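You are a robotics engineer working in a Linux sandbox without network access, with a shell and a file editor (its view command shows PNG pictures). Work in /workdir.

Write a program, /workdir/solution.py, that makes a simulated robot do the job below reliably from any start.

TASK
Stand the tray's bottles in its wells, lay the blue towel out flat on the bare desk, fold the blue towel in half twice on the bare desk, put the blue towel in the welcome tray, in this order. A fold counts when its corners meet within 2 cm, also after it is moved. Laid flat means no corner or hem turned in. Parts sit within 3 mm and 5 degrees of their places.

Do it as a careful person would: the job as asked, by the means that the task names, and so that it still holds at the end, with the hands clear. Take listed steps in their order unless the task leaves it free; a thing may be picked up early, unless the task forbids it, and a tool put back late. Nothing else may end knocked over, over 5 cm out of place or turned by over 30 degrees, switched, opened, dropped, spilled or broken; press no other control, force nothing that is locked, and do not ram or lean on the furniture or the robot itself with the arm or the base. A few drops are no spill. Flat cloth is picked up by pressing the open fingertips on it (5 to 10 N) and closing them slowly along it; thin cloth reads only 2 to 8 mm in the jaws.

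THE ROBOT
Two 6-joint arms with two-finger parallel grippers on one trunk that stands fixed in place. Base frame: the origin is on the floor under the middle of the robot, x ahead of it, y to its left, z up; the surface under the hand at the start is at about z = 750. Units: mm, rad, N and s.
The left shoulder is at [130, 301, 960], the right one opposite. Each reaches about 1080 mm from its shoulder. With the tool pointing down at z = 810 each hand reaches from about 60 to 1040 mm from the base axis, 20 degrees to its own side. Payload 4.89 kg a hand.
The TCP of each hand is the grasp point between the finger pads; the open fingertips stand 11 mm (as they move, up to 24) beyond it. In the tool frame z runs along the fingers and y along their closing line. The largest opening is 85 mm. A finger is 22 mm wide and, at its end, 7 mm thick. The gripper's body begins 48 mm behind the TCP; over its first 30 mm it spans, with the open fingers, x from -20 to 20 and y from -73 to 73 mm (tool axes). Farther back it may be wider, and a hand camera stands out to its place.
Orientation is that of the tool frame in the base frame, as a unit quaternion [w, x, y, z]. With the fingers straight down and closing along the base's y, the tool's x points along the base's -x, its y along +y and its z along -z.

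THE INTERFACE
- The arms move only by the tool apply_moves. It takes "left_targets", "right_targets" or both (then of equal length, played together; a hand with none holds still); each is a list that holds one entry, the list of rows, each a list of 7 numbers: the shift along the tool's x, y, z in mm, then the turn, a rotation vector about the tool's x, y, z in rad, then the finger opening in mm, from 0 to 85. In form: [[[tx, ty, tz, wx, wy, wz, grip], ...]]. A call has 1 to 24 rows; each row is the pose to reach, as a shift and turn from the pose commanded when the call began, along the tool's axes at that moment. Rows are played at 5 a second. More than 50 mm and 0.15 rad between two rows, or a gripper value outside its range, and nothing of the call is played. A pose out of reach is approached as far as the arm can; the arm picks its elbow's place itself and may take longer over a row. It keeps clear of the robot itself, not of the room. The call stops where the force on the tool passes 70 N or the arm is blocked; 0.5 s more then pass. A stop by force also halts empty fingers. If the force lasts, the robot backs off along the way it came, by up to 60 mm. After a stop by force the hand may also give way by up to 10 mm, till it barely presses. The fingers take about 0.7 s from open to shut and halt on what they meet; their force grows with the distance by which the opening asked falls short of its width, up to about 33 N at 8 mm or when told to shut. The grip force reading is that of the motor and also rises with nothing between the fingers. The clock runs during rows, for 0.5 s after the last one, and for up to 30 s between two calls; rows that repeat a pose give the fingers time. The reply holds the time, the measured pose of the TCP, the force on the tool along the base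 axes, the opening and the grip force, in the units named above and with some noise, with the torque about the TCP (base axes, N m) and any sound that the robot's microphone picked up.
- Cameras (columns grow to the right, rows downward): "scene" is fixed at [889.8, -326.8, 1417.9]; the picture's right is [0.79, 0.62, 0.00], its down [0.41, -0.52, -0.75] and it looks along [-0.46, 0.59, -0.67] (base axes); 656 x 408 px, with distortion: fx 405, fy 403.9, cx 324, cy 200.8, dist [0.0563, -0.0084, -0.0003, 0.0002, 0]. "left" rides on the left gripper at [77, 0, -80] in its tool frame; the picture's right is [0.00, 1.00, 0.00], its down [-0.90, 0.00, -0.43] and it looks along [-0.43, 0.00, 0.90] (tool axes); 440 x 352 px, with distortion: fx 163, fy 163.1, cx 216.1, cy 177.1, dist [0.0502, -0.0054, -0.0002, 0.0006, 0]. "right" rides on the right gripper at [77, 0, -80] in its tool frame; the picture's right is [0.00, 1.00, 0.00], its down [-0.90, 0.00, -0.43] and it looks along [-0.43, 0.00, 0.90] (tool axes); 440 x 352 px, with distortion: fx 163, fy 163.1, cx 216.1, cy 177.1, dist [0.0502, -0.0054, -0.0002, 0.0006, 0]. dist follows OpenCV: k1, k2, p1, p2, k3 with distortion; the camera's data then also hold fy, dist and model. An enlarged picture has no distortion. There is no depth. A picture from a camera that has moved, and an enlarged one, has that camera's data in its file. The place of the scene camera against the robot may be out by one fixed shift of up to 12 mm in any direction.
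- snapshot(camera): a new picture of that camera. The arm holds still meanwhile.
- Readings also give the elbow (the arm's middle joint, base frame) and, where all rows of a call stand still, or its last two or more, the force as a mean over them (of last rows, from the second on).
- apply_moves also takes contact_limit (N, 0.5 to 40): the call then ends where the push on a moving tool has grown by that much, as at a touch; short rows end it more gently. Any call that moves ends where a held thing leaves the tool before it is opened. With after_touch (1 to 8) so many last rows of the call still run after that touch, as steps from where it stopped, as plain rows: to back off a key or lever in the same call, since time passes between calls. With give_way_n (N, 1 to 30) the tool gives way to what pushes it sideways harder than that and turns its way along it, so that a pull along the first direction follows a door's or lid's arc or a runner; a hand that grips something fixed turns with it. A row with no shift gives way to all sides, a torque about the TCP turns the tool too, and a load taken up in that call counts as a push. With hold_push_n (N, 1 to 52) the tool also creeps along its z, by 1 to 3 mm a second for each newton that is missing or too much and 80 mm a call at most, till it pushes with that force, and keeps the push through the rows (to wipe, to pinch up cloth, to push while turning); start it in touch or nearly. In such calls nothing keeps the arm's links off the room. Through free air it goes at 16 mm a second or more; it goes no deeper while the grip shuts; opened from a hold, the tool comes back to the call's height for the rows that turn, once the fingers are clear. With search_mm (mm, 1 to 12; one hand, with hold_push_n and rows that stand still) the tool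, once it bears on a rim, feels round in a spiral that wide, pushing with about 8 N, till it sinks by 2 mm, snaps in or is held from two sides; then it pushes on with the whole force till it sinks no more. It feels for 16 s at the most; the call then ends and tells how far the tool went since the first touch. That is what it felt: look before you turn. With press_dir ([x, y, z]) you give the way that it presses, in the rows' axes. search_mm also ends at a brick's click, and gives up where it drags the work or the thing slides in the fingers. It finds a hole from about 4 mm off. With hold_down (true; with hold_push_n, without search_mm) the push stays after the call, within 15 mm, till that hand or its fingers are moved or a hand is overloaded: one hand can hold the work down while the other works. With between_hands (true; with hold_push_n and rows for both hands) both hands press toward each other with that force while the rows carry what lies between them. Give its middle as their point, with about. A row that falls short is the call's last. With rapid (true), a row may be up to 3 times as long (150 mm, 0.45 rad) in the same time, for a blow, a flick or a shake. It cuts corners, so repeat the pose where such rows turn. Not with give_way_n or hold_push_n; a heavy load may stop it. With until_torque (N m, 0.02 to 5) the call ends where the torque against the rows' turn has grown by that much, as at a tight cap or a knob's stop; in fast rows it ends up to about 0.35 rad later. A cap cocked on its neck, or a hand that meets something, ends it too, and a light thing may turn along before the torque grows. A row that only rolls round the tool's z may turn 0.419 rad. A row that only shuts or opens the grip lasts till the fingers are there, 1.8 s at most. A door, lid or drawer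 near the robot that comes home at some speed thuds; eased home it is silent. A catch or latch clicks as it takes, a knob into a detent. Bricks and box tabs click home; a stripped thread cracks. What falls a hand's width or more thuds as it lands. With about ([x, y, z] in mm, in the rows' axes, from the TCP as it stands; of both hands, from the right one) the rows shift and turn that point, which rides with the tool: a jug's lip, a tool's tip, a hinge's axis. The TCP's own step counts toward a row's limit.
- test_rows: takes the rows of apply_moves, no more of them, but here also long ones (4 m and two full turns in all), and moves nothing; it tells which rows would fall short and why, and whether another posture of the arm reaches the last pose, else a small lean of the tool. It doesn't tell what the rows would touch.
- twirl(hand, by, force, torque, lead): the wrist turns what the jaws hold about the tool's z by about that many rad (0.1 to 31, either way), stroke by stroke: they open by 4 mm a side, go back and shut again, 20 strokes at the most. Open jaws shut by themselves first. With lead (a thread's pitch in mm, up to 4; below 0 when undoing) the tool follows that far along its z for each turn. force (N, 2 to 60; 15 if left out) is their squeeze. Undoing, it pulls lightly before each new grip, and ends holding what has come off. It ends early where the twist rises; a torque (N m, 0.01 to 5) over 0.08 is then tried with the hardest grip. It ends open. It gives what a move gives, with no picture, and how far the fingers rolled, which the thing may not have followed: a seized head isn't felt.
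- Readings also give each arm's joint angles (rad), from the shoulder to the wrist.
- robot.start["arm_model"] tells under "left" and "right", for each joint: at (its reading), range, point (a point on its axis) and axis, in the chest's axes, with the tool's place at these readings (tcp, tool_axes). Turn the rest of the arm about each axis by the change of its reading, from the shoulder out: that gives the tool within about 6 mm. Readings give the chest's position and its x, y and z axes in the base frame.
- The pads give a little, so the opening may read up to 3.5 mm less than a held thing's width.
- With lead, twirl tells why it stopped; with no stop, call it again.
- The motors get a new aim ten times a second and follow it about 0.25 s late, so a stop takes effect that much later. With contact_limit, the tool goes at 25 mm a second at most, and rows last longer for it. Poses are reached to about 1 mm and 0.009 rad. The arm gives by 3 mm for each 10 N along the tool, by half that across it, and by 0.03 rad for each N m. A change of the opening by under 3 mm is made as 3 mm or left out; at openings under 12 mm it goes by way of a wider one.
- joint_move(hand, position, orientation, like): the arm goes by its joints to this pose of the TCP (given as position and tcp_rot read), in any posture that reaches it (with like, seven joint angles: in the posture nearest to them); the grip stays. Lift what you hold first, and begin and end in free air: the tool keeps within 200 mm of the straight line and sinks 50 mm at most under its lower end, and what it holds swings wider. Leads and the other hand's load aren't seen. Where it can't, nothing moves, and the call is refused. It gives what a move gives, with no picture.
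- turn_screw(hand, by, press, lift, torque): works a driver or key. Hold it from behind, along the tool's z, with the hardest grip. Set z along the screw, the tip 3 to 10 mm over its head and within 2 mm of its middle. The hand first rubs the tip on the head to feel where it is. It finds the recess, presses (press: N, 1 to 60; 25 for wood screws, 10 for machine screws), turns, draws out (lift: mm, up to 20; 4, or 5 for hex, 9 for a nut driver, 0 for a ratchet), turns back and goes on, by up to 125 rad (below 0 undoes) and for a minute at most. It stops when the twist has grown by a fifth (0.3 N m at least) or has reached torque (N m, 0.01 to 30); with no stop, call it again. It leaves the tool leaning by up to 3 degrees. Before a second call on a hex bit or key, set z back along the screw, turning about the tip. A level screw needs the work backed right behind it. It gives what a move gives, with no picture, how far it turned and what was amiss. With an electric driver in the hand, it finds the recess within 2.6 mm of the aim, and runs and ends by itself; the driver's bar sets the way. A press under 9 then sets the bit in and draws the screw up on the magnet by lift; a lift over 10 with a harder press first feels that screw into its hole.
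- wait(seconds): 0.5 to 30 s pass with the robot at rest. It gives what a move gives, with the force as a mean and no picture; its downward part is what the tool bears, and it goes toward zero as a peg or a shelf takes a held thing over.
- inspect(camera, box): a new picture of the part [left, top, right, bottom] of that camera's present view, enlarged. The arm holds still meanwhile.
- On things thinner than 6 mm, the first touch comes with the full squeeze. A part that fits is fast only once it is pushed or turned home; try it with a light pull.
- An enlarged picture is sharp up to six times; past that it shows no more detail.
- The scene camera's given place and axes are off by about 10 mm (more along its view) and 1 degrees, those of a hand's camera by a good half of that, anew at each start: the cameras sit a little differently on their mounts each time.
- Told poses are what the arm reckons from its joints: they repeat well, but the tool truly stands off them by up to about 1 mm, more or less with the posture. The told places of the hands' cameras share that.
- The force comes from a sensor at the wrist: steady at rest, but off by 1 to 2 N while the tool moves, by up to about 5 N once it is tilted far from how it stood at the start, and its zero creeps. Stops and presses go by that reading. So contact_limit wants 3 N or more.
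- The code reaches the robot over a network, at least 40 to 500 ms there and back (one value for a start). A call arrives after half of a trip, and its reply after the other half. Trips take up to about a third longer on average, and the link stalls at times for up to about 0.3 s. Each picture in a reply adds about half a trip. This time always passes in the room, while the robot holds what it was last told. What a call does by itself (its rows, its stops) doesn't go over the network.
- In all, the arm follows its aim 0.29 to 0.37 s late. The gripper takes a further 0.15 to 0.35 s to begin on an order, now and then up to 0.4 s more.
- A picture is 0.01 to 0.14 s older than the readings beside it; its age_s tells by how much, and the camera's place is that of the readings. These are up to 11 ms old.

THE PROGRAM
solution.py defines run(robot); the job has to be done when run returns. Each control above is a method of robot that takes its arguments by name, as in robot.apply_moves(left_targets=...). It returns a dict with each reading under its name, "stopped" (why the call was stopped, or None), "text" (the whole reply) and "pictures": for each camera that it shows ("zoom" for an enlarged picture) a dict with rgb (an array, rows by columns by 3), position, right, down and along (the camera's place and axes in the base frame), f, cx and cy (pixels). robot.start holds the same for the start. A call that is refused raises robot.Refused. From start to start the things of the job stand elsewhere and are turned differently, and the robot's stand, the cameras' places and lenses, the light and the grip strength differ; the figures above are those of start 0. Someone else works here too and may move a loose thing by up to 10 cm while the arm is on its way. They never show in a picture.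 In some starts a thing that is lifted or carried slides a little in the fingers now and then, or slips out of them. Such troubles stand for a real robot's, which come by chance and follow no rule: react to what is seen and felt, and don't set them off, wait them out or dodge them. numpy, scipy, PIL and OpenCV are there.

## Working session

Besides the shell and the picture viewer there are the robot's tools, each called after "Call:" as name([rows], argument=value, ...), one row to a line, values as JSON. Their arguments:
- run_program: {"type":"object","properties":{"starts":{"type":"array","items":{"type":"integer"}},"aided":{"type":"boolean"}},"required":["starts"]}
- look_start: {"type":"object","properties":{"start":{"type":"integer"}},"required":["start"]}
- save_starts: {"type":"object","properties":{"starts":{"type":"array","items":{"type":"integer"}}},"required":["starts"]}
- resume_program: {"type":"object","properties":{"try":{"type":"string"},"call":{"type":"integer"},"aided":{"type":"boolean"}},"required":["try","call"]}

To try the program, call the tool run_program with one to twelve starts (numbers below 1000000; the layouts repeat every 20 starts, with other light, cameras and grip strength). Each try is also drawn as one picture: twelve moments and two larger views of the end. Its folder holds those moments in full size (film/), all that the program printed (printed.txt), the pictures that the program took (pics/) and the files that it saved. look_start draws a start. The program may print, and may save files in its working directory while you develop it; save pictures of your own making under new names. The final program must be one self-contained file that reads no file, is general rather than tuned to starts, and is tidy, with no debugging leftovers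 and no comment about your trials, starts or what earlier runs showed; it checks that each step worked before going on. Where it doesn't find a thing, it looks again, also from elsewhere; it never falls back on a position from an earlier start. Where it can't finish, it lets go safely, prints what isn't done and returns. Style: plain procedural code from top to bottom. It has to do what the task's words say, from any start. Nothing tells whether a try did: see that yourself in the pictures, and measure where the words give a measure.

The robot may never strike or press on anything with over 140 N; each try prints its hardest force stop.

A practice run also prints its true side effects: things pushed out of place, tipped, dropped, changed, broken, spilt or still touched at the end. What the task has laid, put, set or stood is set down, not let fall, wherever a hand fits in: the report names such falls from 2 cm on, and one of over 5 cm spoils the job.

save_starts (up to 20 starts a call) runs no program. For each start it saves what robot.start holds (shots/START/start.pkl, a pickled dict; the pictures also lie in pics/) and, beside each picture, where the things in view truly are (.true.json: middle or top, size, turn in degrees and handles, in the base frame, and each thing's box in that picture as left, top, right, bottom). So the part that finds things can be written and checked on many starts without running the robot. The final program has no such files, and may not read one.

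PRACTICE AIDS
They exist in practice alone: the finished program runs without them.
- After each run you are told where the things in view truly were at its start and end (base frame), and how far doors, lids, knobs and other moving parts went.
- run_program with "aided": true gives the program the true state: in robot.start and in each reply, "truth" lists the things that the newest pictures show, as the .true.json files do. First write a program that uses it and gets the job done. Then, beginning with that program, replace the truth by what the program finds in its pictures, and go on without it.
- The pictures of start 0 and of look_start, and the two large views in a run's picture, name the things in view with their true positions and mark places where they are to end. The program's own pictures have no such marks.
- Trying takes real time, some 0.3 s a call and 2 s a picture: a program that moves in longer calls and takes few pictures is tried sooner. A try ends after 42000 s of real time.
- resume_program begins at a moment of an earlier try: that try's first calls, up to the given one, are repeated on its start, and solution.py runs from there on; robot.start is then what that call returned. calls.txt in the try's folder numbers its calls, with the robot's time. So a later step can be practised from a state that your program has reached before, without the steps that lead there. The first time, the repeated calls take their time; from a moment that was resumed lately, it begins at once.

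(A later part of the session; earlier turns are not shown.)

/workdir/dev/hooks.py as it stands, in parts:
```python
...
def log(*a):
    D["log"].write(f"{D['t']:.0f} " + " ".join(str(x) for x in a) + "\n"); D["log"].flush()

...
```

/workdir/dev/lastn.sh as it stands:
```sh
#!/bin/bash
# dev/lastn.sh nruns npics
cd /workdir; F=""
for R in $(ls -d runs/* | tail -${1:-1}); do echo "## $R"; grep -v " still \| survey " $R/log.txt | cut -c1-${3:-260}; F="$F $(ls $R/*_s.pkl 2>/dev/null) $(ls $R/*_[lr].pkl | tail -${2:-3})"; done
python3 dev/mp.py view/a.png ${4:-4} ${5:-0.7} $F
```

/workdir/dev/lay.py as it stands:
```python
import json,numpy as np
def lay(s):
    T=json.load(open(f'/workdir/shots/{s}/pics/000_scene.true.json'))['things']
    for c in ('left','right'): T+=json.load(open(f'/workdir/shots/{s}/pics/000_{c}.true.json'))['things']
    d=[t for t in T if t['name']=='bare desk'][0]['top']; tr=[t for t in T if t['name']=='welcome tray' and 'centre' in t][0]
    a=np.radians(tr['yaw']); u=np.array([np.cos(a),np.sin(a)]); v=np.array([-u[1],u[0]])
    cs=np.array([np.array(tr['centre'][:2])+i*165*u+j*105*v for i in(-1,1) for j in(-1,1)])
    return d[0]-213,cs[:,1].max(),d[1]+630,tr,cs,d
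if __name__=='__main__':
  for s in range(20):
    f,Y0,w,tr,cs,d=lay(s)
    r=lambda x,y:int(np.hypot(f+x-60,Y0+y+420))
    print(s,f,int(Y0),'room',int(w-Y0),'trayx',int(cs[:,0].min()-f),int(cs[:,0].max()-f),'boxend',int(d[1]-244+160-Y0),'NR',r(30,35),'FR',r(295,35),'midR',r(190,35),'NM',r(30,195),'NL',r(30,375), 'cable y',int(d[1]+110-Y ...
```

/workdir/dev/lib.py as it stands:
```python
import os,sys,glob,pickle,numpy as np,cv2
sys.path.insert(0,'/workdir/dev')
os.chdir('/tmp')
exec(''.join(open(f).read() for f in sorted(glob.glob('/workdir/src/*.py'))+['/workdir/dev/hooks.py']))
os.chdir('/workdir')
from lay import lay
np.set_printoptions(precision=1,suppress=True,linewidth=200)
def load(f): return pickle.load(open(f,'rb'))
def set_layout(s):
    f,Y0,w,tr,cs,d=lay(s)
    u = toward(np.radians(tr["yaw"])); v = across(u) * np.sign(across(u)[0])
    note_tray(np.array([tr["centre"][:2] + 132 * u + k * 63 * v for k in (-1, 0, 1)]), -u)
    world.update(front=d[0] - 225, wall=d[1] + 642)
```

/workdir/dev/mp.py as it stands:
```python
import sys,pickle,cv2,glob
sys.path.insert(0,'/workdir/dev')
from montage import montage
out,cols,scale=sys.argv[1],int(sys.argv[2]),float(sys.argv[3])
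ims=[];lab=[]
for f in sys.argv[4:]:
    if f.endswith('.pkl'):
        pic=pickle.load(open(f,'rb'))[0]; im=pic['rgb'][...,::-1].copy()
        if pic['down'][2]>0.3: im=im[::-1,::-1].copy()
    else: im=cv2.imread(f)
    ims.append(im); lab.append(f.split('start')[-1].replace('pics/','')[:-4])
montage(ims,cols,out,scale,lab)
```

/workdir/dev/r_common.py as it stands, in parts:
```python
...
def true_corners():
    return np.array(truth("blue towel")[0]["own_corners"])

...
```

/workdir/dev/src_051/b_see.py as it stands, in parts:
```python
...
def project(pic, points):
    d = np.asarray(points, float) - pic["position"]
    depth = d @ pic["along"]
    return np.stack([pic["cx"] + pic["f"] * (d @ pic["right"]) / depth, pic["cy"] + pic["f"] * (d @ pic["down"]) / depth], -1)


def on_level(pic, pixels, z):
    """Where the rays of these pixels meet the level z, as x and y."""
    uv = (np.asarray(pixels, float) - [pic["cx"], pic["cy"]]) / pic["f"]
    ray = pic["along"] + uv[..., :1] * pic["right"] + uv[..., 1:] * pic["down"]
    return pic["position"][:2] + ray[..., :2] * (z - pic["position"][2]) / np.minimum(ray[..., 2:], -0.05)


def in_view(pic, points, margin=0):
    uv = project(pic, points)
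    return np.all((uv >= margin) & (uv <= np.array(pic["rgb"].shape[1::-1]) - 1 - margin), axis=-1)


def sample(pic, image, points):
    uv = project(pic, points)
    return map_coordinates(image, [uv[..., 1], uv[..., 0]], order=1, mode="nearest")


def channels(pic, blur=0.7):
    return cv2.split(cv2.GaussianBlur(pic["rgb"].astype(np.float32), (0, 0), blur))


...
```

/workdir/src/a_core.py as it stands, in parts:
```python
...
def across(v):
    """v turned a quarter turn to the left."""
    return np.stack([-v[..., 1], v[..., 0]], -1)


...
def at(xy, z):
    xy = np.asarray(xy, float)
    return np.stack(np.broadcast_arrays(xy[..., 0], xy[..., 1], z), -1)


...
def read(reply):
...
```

```bash
cd /workdir; dev/lastn.sh 1 3 230 3 0.9
```

```text
## runs/057_start18
766 touch l[186,-214,782]o=85.0 r[7,-808,1058]o=85.0 [0.2, 0.6, 2.4]
768 raised l[186,-214,784]o=85.0 r[7,-808,1058]o=85.0 [0.6, 0.3, 1.1]
770 stroked l[185,-189,784]o=85.0 r[7,-808,1058]o=85.0 [1.2, -1.0, 1.9]
770 s l[185,-189,784]o=85.0 r[7,-808,1058]o=85.0 open 0.27 top 791 [[231,-131,759],[246,-169,772],[237,-136,771],[239,-119,762]] SPREAD 51
774 FIX call 8 len 212 widths [148, 147, 149] sides [191, 133, 212, 147] area 0.258 along [-7, -19, -3, 29] across [-7, 2, -3, 8] XY 48 3D 50 z [9, 12, 23, 28]
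774 open 0.27 top 791 [[231,-131,759],[247,-166,778],[235,-135,773],[239,-119,762]] SPREAD 50
781 touch l[187,-194,782]o=85.0 r[7,-808,1058]o=85.0 [-0.6, 1.4, 3.1]
783 raised l[186,-194,784]o=85.0 r[7,-808,1058]o=85.0 [1.0, 0.2, 1.5]
785 stroked l[185,-169,784]o=85.0 r[7,-808,1058]o=85.0 [0.4, -1.8, 1.8]
785 s l[185,-169,784]o=85.0 r[7,-808,1058]o=85.0 open 0.27 top 789 [[231,-131,759],[246,-150,773],[236,-131,771],[239,-119,762]] SPREAD 34
789 FIX call 15 len 207 widths [156, 146, 151] sides [189, 143, 194, 147] area 0.254 along [-2, -13, -2, 17] across [-6, 2, -2, 6] XY 31 3D 35 z [9, 12, 24, 28]
789 open 0.27 top 789 [[231,-131,759],[245,-149,778],[235,-131,774],[239,-119,762]] SPREAD 35
796 touch l[184,-175,782]o=85.0 r[7,-808,1058]o=85.0 [-0.5, 0.7, 3.4]
798 raised l[183,-175,784]o=85.0 r[7,-808,1058]o=85.0 [0.2, 0.6, 1.4]
800 stroked l[183,-150,784]o=85.0 r[7,-808,1058]o=85.0 [1.1, -0.7, 1.7]
800 s l[183,-150,784]o=85.0 r[7,-808,1058]o=85.0 open 0.26 top 793 [[231,-130,758],[245,-134,773],[234,-120,768],[239,-119,762]] SPREAD 21
804 FIX call 22 len 202 widths [149, 148, 152] sides [187, 147, 188, 149] area 0.247 along [7, -4, -5, 2] across [-4, 5, 0, -1] XY 14 3D 21 z [9, 12, 23, 29]
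804 open 0.26 top 792 [[231,-131,759],[233,-126,779],[234,-119,773],[239,-119,762]] SPREAD 21
```

View /workdir/view/a.png

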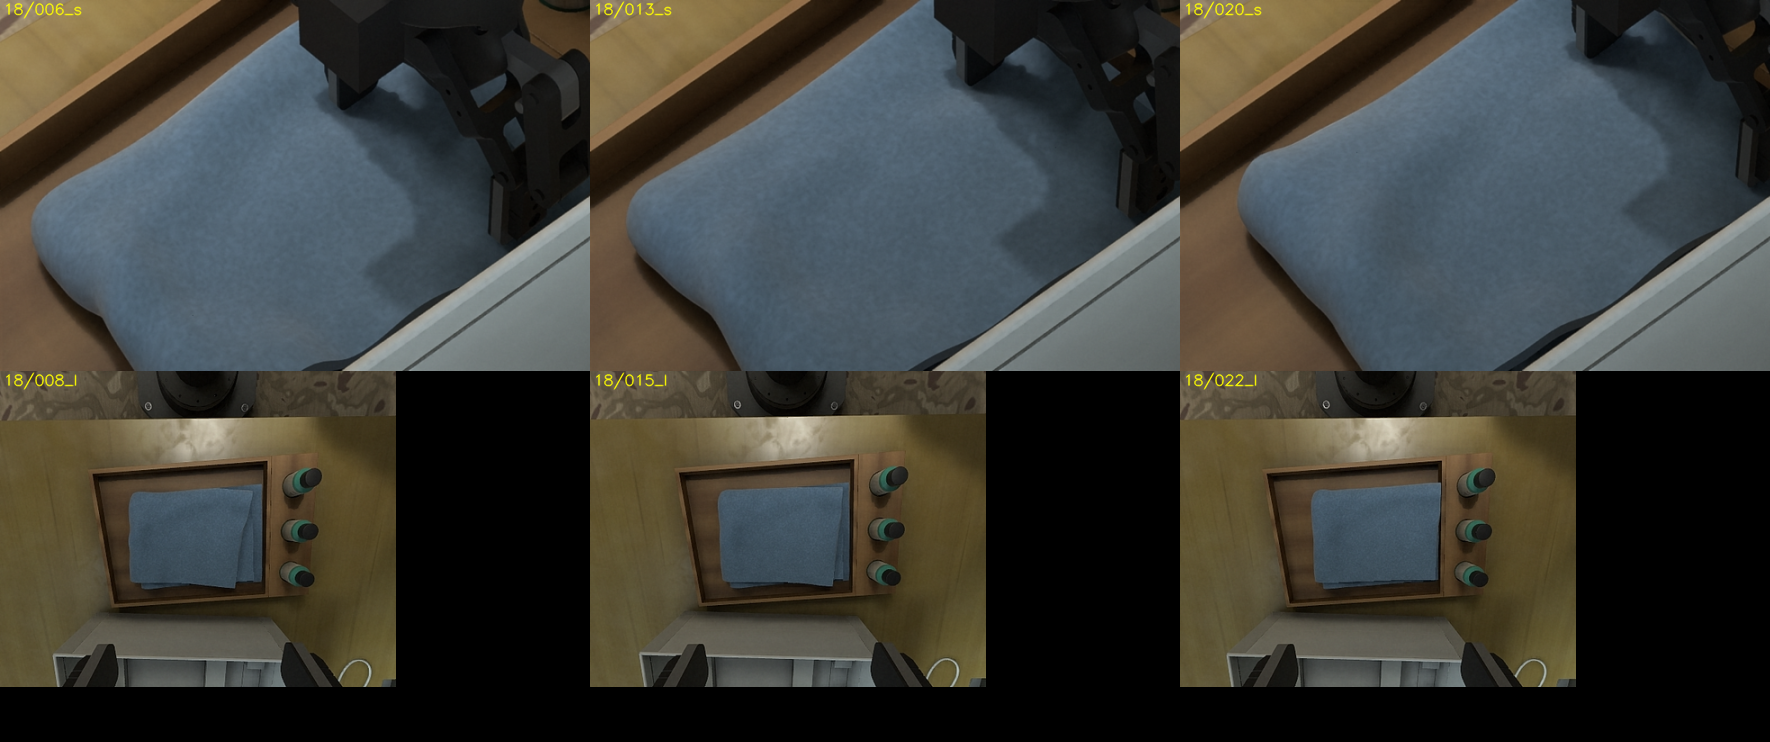

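```bash
cd /workdir; cat > dev/cv.py <<'E'
exec(open('/workdir/dev/lib.py').read())
def cases(pattern):
    out=[]
    for lg in sorted(glob.glob(f'runs/{pattern}/log.txt')):
        for l in open(lg):
            w=l.split()
            if len(w)>2 and w[1]=='CV':
                out.append((lg[:-7]+f'{int(w[3]):03d}_l.pkl',w[2],np.array(w[4:6],float),np.array(w[6:8],float),float(w[8])))
    return out
def grid_of(corner,way,z,step=0.3):
    inward=across(way)*np.sign(way[1])
    a,s=np.arange(-85,25,step),np.arange(-25,55,step)
    return a,s,at(corner+a[None,:,None]*way+s[:,None,None]*inward,z),inward
E
cat > /tmp/t.py <<'E'
exec(open('/workdir/dev/cv.py').read())
ims=[]
for f,tag,corner,way,z in cases('05*'):
    pic,tr,hd,w=load(f); z=z+(4 if tag[:2]=='f1' else 6)
    a,s,G,inw=grid_of(corner,way,z)
    im=np.stack([sample(pic,c,G)*in_view(pic,G) for c in channels(pic,0.3)[::-1]],-1)
    L=np.log(im.sum(2)+10)
    g=np.hypot(gaussian_filter1d(gaussian_filter1d(L,2,axis=0),2,axis=1,order=1),gaussian_filter1d(gaussian_filter1d(L,2,axis=1),2,axis=0,order=1))
    im=np.clip(im*1.7,0,255).astype(np.uint8).copy()
    for c in [t for t in tr if t['name']=='blue towel'][0]['own_corners']:
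        q=on_level(pic,project(pic,np.array(c)),z)-corner
        cv2.circle(im,(int((q@way+85)/.3),int((q@inw+25)/.3)),3,(0,0,255),1)
    cv2.putText(im,f[5:-6]+tag,(2,12),0,.45,(0,255,255))
    ims.append(np.vstack([im,np.repeat(np.clip(g*5000,0,255).astype(np.uint8)[...,None],3,2)]))
while len(ims)%4: ims.append(ims[0]*0)
cv2.imwrite('view/a.png',np.vstack([np.hstack(ims[i:i+4]) for i in range(0,len(ims),4)]))
E
python3 /tmp/t.py
```

```text
(no output)
```

View /workdir/view/a.png

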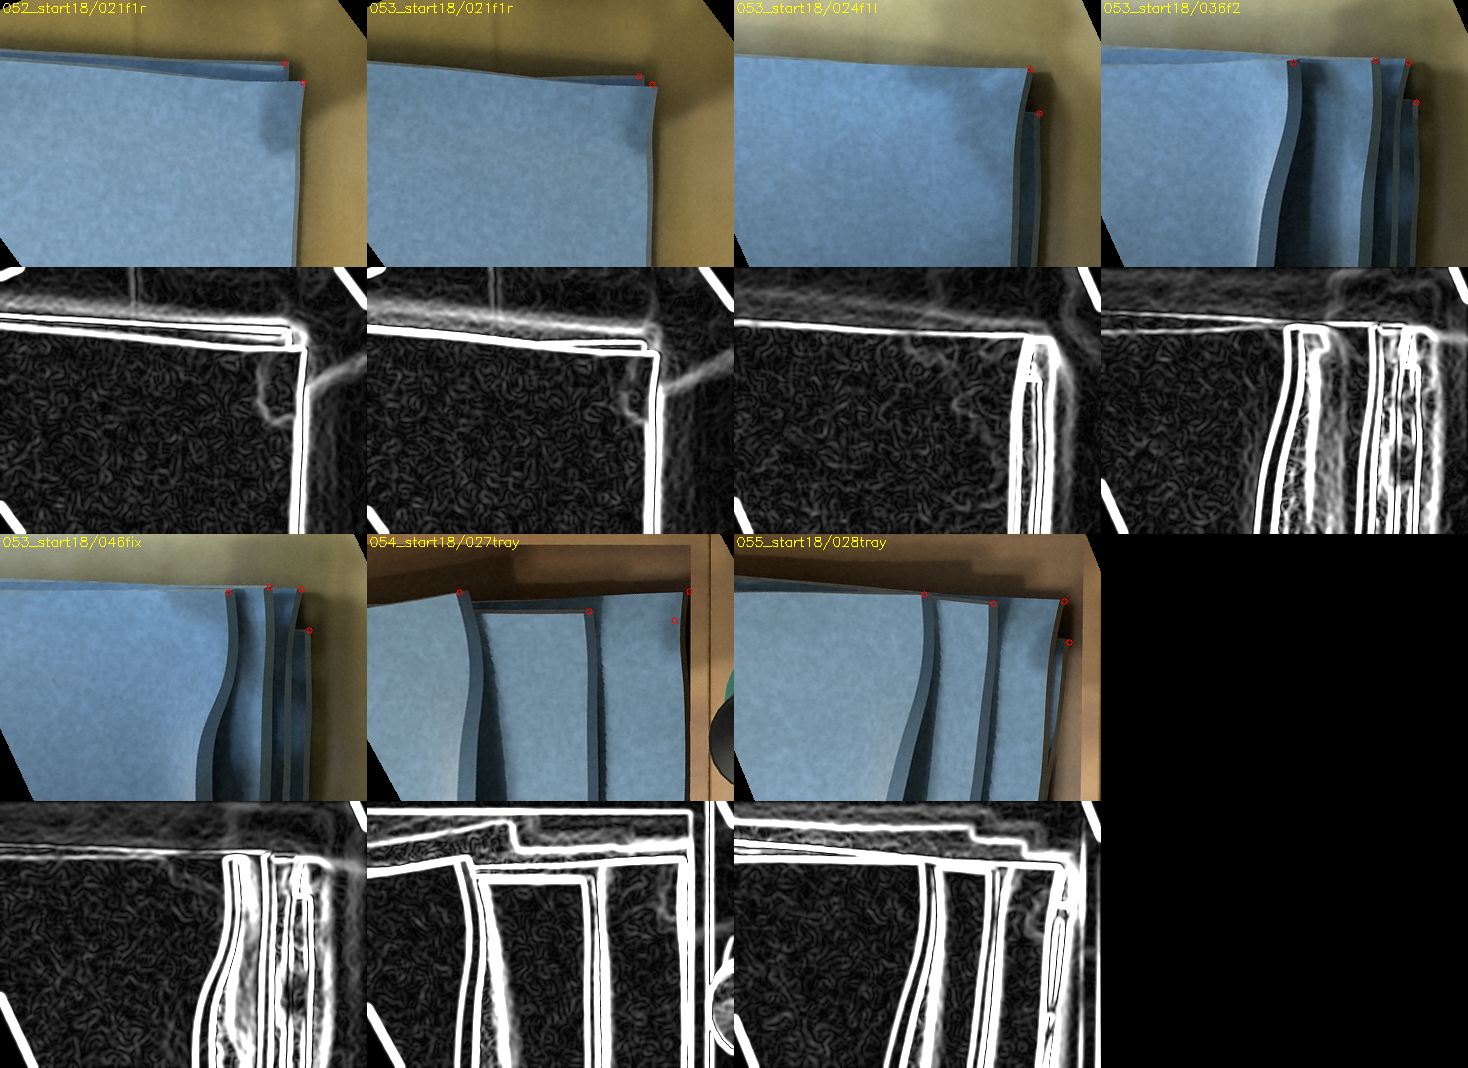

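```bash
cd /workdir && wc -l src/*.py && cat src/a_core.py src/b_see.py
```

```text
  245 src/a_core.py
  127 src/b_see.py
   99 src/c_tray.py
  199 src/d_bottles.py
  247 src/e_cloth.py
  177 src/f_flat.py
  181 src/g_fold.py
 1275 total
"""Stands the bottles in the tray's wells, lays the towel flat, folds it twice and puts it in the tray.

Lengths are in mm and angles in rad, in the base frame. All seeing is done with the hand cameras.
"""
from itertools import combinations, product

import cv2
import numpy as np
from scipy.ndimage import gaussian_filter1d, map_coordinates, maximum_filter1d
from scipy.optimize import least_squares
from scipy.spatial.transform import Rotation

# The robot
HANDS = ("left", "right")
SIDE = {"left": 1, "right": -1}
ARM_BASE = {"left": np.array([60.0, 420.0]), "right": np.array([60.0, -420.0])}
PARKING = {"left": np.array([470.0, 620.0, 1080.0]), "right": np.array([400.0, -600.0, 1060.0])}
SHOULDER_Z, UPPER_ARM, FOREARM, ARM_RADIUS = 960.0, 425.0, 392.0, 56.0
CAMERA = np.array([77.0, 0.0, -80.0])
HAND_BALLS = np.array([[0, 0, -60, 26], [0, 42, -40, 22], [0, -42, -40, 22], [0, 0, -105, 42], [0, 0, -160, 44],
                       [0, 0, -230, 62], [*CAMERA, 28]], float)  # x, y, z in the tool frame, and radius

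# The things
DESK = 750.0
DESK_DEPTH = 450.0
BOX_DEPTH, BOX_FROM_WALL, BOX_TOP = 292.0, (715.0, 1055.0), 905.0  # the room that is kept free for the white box
TRAY_FLOOR, TRAY_RIM = 756.0, 778.0
WELL_MOUTH = 776.5
TRAY_HALF = np.array([165.0, 105.0])
WELLS_FROM_MIDDLE, WELL_PITCH, WELL_RADIUS = 132.0, 63.0, 16.0
COMPARTMENT_FROM_MIDDLE, COMPARTMENT_HALF = 33.0, np.array([124.0, 97.0])
BOTTLE_HEIGHT, BOTTLE_WIDTH, CAP_DEPTH = 84.0, 30.0, 9.0
BOTTLE_GRIP = 43.0  # the height of the TCP over the foot of a held bottle
TOWEL_LONG, TOWEL_SHORT = 399.0, 295.0
CREEP = 2.0  # how far off its middle the towel is pinched, as the upper half of a fold comes out longer

UP = np.array([0.0, 0.0, 1.0])

hand = {h: {"fix": np.zeros(6)} for h in HANDS}  # the latest readings, and the camera's correction
world = {}                                       # the robot, and what has been seen of the room


class Trouble(Exception):
    """A step did not work."""


class Moved(Trouble):
    """A thing is no longer where it was seen."""


# ---------------------------------------------------------------- geometry

def unit(v):
    return np.asarray(v, float) / np.linalg.norm(v)


def norm(v):
    return np.linalg.norm(v, axis=-1)


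def heading(v):
    return np.arctan2(v[1], v[0])


def toward(angle):
    return np.array([np.cos(angle), np.sin(angle)])


def across(v):
    """v turned a quarter turn to the left."""
    return np.stack([-v[..., 1], v[..., 0]], -1)


def wrap(angle, period=2 * np.pi):
    return (angle + period / 2) % period - period / 2


def at(xy, z):
    xy = np.asarray(xy, float)
    return np.stack(np.broadcast_arrays(xy[..., 0], xy[..., 1], z), -1)


def turned(rotation_vector):
    return Rotation.from_rotvec(rotation_vector).as_matrix()


def down(yaw=0.0, lean=0.0, lean_to=np.pi):
    """The tool pointing down, its jaws closing along y turned by yaw, its tip leaning toward the heading lean_to."""
    return turned(at(-lean * across(toward(lean_to)), 0)) @ turned(yaw * UP) @ np.diag([-1.0, 1.0, -1.0])


def turn_between(first, last):
    """The rotation vector, in the tool's axes, between two orientations, by the way round that the wrist's stop leaves open."""
    turn = Rotation.from_matrix(first.T @ last).as_rotvec()
    yaws = [heading(-R[:2, 0] - across(R[:2, 1])) for R in (first, last)]
    return turn - 2 * np.pi * unit(turn) if abs(yaws[1] - yaws[0]) > 3 and turn[2] * (yaws[1] - yaws[0]) > 0 else turn


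def tip_length(opening):
    """How far the fingertips stand beyond the TCP."""
    return np.interp(opening, [0, 20, 45, 65, 85], [24, 24, 22, 18, 11])


def arm_points(h, p, R):
    """Points along the forearm and the wrist at this pose; None unless the arm gets there with its joints off their stops."""
    base = at(ARM_BASE[h], SHOULDER_Z)
    wrist = p - 242 * R[:, 2] - base
    if norm(wrist[:2]) < 180:
        return None
    plane = toward(heading(wrist) + SIDE[h] * np.arcsin(133 / norm(wrist[:2])))
    link = unit(np.cross(R[:, 2], at(across(plane), 0)))
    joint = wrist - 100 * link
    end = at(plane * (joint[:2] @ plane), joint[2])
    if not 150 < norm(end) < 806 or abs(np.arctan2(link @ R[:, 1], -link @ R[:, 0])) > 2.85:
        return None
    pitch = np.arctan2(end[2], end[:2] @ plane) + np.arccos((UPPER_ARM ** 2 + end @ end - FOREARM ** 2) / (2 * UPPER_ARM * norm(end)))
    elbow = UPPER_ARM * at(np.cos(pitch) * plane, np.sin(pitch))
    return base + np.r_[np.linspace(elbow, end, 12), [(end + joint) / 2, joint]]


def reaches(h, p, R):
    return arm_points(h, p, R) is not None


def tray_axes():
    return np.c_[world["tray"]["axis"], across(world["tray"]["axis"])]


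def compartment():
    return world["tray"]["middle"] + COMPARTMENT_FROM_MIDDLE * world["tray"]["axis"]


def hand_balls(p, R):
    return p + HAND_BALLS[:, :3] @ R.T


def fits(h, p, R, bottles=()):
    """Whether the arm gets to this pose, and keeps off the desk, the wall, the white box, the tray and the bottles."""
    arm = arm_points(h, p, R)
    if arm is None:
        return False
    c, radius = np.r_[hand_balls(p, R), arm], np.r_[HAND_BALLS[:, 3], np.full(len(arm), ARM_RADIUS)] + 4
    tray = world["tray"]
    local = (c[:, :2] - tray["middle"]) @ tray_axes()
    from_wall = world["wall"] - c[:, 1]
    beside_box = np.maximum(BOX_FROM_WALL[0] - from_wall, from_wall - BOX_FROM_WALL[1])
    gaps = [c[:, 2] - DESK, from_wall,
            norm(np.maximum(np.c_[np.abs(local) - TRAY_HALF, c[:, 2] - TRAY_RIM], 0)),
            norm(np.maximum(np.c_[world["front"] + BOX_DEPTH - c[:, 0], beside_box, c[:, 2] - BOX_TOP], 0))]
    for bottle in (*tray["wells"], *bottles):
        gaps.append(norm(np.maximum(np.c_[norm(c[:, :2] - bottle) - 14, c[:, 2] - TRAY_FLOOR - BOTTLE_HEIGHT], 0)))
    return bool(np.all(np.array(gaps) > radius))


# ---------------------------------------------------------------- moving

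def read(reply):
    for h in HANDS:
        if h + "_position" in reply:
            w, x, y, z = reply[h + "_tcp_rot"]
            hand[h].update(p=np.array(reply[h + "_position"], float), R=Rotation.from_quat([x, y, z, w]).as_matrix(),
                           opening=reply[h + "_opening"])
    dev_read(reply)  # dev
    return reply


def arrived(goals):
    """Whether the hands are at these points; one that lags is given a moment more."""
    if any(norm(hand[h]["p"] - goal) > 4 for h, goal in goals.items()):
        log("lag", [round(norm(hand[h]["p"] - goal)) for h, goal in goals.items()])  # dev
        read(world["robot"].wait(seconds=0.6))
    return all(norm(hand[h]["p"] - goal) < 10 for h, goal in goals.items())


def play(paths, **options):
    """Plays (position, orientation, grip) rows for one hand or both; tells why they were stopped, or None."""
    for first in range(0, len(next(iter(paths.values()))), 24):
        targets = {}
        for h, path in paths.items():
            p0, R0 = hand[h]["p"], hand[h]["R"]
            rows = [[*R0.T @ (p - p0), *Rotation.from_matrix(R0.T @ R).as_rotvec(), grip] for p, R, grip in path[first:first + 24]]
            targets[h + "_targets"] = [np.array(rows).tolist()]
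            hand[h]["grip"] = rows[-1][6]
        try:
            stopped = read(world["robot"].apply_moves(**targets, **options))["stopped"]
        except world["robot"].Refused as refusal:
            raise Trouble(f"a move was refused: {refusal}")
        if stopped:
            return stopped
        if not options and not arrived({h: path[:first + 24][-1][0] for h, path in paths.items()}):
            log("SHORT", hands(), D["last"]["text"][:500].replace("\n", " | "))  # dev
            return "a hand fell short"
    return None


def route(legs, speed=240.0, rest=0, **options):
    """Moves through (position, orientation, grip) waypoints, where None keeps what was before; tells why it stopped."""
    paths = {h: [(hand[h]["p"], hand[h]["R"], hand[h]["grip"])] for h in legs}
    for waypoints in zip(*legs.values()):
        steps = {}
        for h, (p, R, grip) in zip(legs, waypoints):
            p0, R0, grip0 = paths[h][-1]
            steps[h] = (np.zeros(3) if p is None else p - p0,
                        np.zeros(3) if R is None else turn_between(R0, R),
                        grip0 if grip is None else grip)
        count = int(np.ceil(max(max(5 * norm(shift) / speed, norm(turn) / 0.135, 1) for shift, turn, _ in steps.values())))
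        for h, (shift, turn, grip) in steps.items():
            p0, R0, _ = paths[h][-1]
            paths[h] += [(p0 + shift * i / count, R0 @ turned(turn * i / count), grip) for i in range(1, count + 1)]
    return play({h: path[1:] + path[-1:] * rest for h, path in paths.items()}, **options)


def travel(legs, **options):
    """A route that has to run to its end."""
    stopped = route(legs, **options)
    if stopped:
        raise Trouble(stopped)


def move(h, p=None, R=None, grip=None, **options):
    travel({h: [(p, R, grip)]}, **options)


def touch_down(h, lowest, force=4):
    """Lowers the hand till it touches; False if it gets to the height lowest without a touch."""
    return route({h: [(at(hand[h]["p"], lowest), None, None)]}, speed=25, contact_limit=force) is not None


def rise(h, z):
    """The waypoint straight over the hand at the height z or above, drawn in as far as the arm's reach asks."""
    p, R = at(hand[h]["p"], max(z, hand[h]["p"][2])), hand[h]["R"]
    for _ in range(12):
        if not reaches(h, p, R) and norm(p[:2] - ARM_BASE[h]) > 600:
            p = p - at(10 * unit(p[:2] - ARM_BASE[h]), 0)
    return p, None, None


def park(h):
    if norm(hand[h]["p"] - PARKING[h]) > 20:
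        travel({h: [rise(h, 930), (PARKING[h], down(), 85)]})


def make_way(h):
    """Takes the other hand, which is empty, out of this one's way."""
    park("left" if h == "right" else "right")


# ---------------------------------------------------------------- seeing

def corrected(pic, fix):
    """The picture with its camera turned by fix[:3] / 200 and shifted by fix[3:], in the camera's own axes."""
    axes = np.c_[pic["right"], pic["down"], pic["along"]]
    right, downward, along = (axes @ turned(fix[:3] / 200)).T
    return dict(pic, position=pic["position"] + axes @ fix[3:], right=right, down=downward, along=along)


def picture(h, box):
    pic = corrected(read(world["robot"].inspect(camera=h, box=[float(b) for b in box]))["pictures"]["zoom"], hand[h]["fix"])
    dev_keep(h, pic)  # dev
    return pic


def look_at(h, target, distance, half_width, yaw=0.0, lean=0.26):
    """Takes a picture of the target from about that distance, clear of the fingers."""
    R = down(yaw, lean, yaw + np.pi)
    p = target - R @ (CAMERA + distance * unit([-0.26, 0, 0.966]))
    for _ in range(30):
        if not reaches(h, p, R):
            p = p + at(10 * unit(ARM_BASE[h] + [450, 0] - p[:2]), 0)
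    travel({h: [rise(h, min(p[2], 900)), (p, R, 85)]}, rest=1)
    return picture(h, [216 - half_width, 150 - 0.8 * half_width, 216 + half_width, 150 + 0.8 * half_width])


def project(pic, points):
    d = np.asarray(points, float) - pic["position"]
    depth = d @ pic["along"]
    return np.stack([pic["cx"] + pic["f"] * (d @ pic["right"]) / depth, pic["cy"] + pic["f"] * (d @ pic["down"]) / depth], -1)


def on_level(pic, pixels, z):
    """Where the rays of these pixels meet the level z, as x and y."""
    uv = (np.asarray(pixels, float) - [pic["cx"], pic["cy"]]) / pic["f"]
    ray = pic["along"] + uv[..., :1] * pic["right"] + uv[..., 1:] * pic["down"]
    return pic["position"][:2] + ray[..., :2] * (z - pic["position"][2]) / np.minimum(ray[..., 2:], -0.05)


def in_view(pic, points, margin=0):
    uv = project(pic, points)
    return np.all((uv >= margin) & (uv <= np.array(pic["rgb"].shape[1::-1]) - 1 - margin), axis=-1)


def sample(pic, image, points):
    uv = project(pic, points)
    return map_coordinates(image, [uv[..., 1], uv[..., 0]], order=1, mode="nearest")


def channels(pic, blur=0.7):
    return cv2.split(cv2.GaussianBlur(pic["rgb"].astype(np.float32), (0, 0), blur))


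def level_grid(pic, z, step):
    """A grid of points on the level z over all that the picture shows; its rows run along x."""
    h, w = pic["rgb"].shape[:2]
    seen = np.clip(on_level(pic, [[0, 0], [w, 0], [0, h], [w, h]], z), pic["position"][:2] - 560, pic["position"][:2] + 560)
    xs, ys = (np.arange(low, high, step) for low, high in zip(seen.min(0), seen.max(0)))
    return at(np.stack(np.meshgrid(xs, ys, indexing="ij"), -1), z)


def towel_mask(pic):
    r, g, b = channels(pic, 0.8)
    return ((b - r > 0.08 * (b + r + 10)) & (b > g) & (b > 25)).astype(np.uint8)


def well_middle(pic, image, middle):
    """Refines the middle of a well from the steps in brightness along rays."""
    rays = toward(np.linspace(0, 2 * np.pi, 48, endpoint=False)).T
    radii = WELL_RADIUS + np.arange(-3.5, 4, 0.2)
    for _ in range(3):
        values = sample(pic, image, at(middle + rays[:, None] * radii[:, None], WELL_MOUTH))
        edge = radii[gaussian_filter1d(values, 3, axis=1, order=1, mode="nearest").argmax(1)]
        fit = least_squares(lambda v: edge - v[2] - rays @ v[:2], [0, 0, WELL_RADIUS], loss="soft_l1", f_scale=0.4)
        middle = middle + fit.x[:2]
    return middle


def empty_wells(pic):
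    """The middles of all that looks like an empty well, the clearest first."""
    step = 1.5
    image = np.log(channels(pic, 0.4)[0] + 8)
    grid = level_grid(pic, WELL_MOUTH, step)
    top = cv2.GaussianBlur(sample(pic, image, grid), (0, 0), 0.8)
    steps = []
    for ray in toward(np.linspace(0, 2 * np.pi, 16, endpoint=False)).T:
        inside, outside = (np.roll(top, -np.round(ray * (WELL_RADIUS + d) / step).astype(int), (0, 1)) for d in (-3, 4.5))
        steps.append(outside - inside)
    score = np.sort(steps, axis=0)[1:6].mean(0) * cv2.erode(in_view(pic, grid).astype(np.uint8), np.ones((21, 21)))
    peaks = (score > 0.12) & (score == cv2.dilate(score, np.ones((21, 21))))
    return [well_middle(pic, image, p[:2]) for p in grid[peaks][np.argsort(-score[peaks])[:8]]]


def row_of_three(points):
    """The three of the points that stand as the wells do, from near to far, or None."""
    for trio in combinations(points, 3):
        a, b, c = max(([trio[i], trio[i - 1], trio[i - 2]] for i in range(3)), key=lambda t: norm(t[0] - t[2]))
        if abs(norm(c - a) - 2 * WELL_PITCH) < 9 and norm(a + c - 2 * b) < 9:
            return np.array([a, b, c] if a[0] < c[0] else [c, b, a])
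    return None


def bottle_masks(pic):
    """The pixels of the bottles' green glass, and those that are as black as their caps."""
    r, g, b = channels(pic)
    green = (g > 1.25 * r + 2) & (g > 1.03 * b)
    bright = np.median(r)
    black = ~green & (r - b < 0.1 * (r + b) + 2) & (b - r < 0.14 * (r + b) + 3) & (r < bright)
    return green, black


def caps(pic):
    """The pixels of the middles of the black patches that border on green glass; a small one has to be very dark."""
    green, black = bottle_masks(pic)
    shade = pic["rgb"][..., 1] / np.median(pic["rgb"][..., 0])
    black = cv2.morphologyEx(black.astype(np.uint8), cv2.MORPH_OPEN, np.ones((3, 3)))
    count, labels, stats, middles = cv2.connectedComponentsWithStats(black)
    found = []
    for i in range(1, count):
        pixels_per_mm = pic["f"] / norm(at(on_level(pic, middles[i], TRAY_RIM + 30), TRAY_RIM + 30) - pic["position"])
        if max(210 * shade[labels == i].mean(), 70) < stats[i, cv2.CC_STAT_AREA] / pixels_per_mm ** 2 < 1400:
            size = 2 * int(8 * pixels_per_mm) + 3
            if np.sum(green & (cv2.dilate((labels == i).astype(np.uint8), np.ones((size, size))) > 0)) > 50 * pixels_per_mm ** 2:
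                found.append(middles[i])
    return found
```

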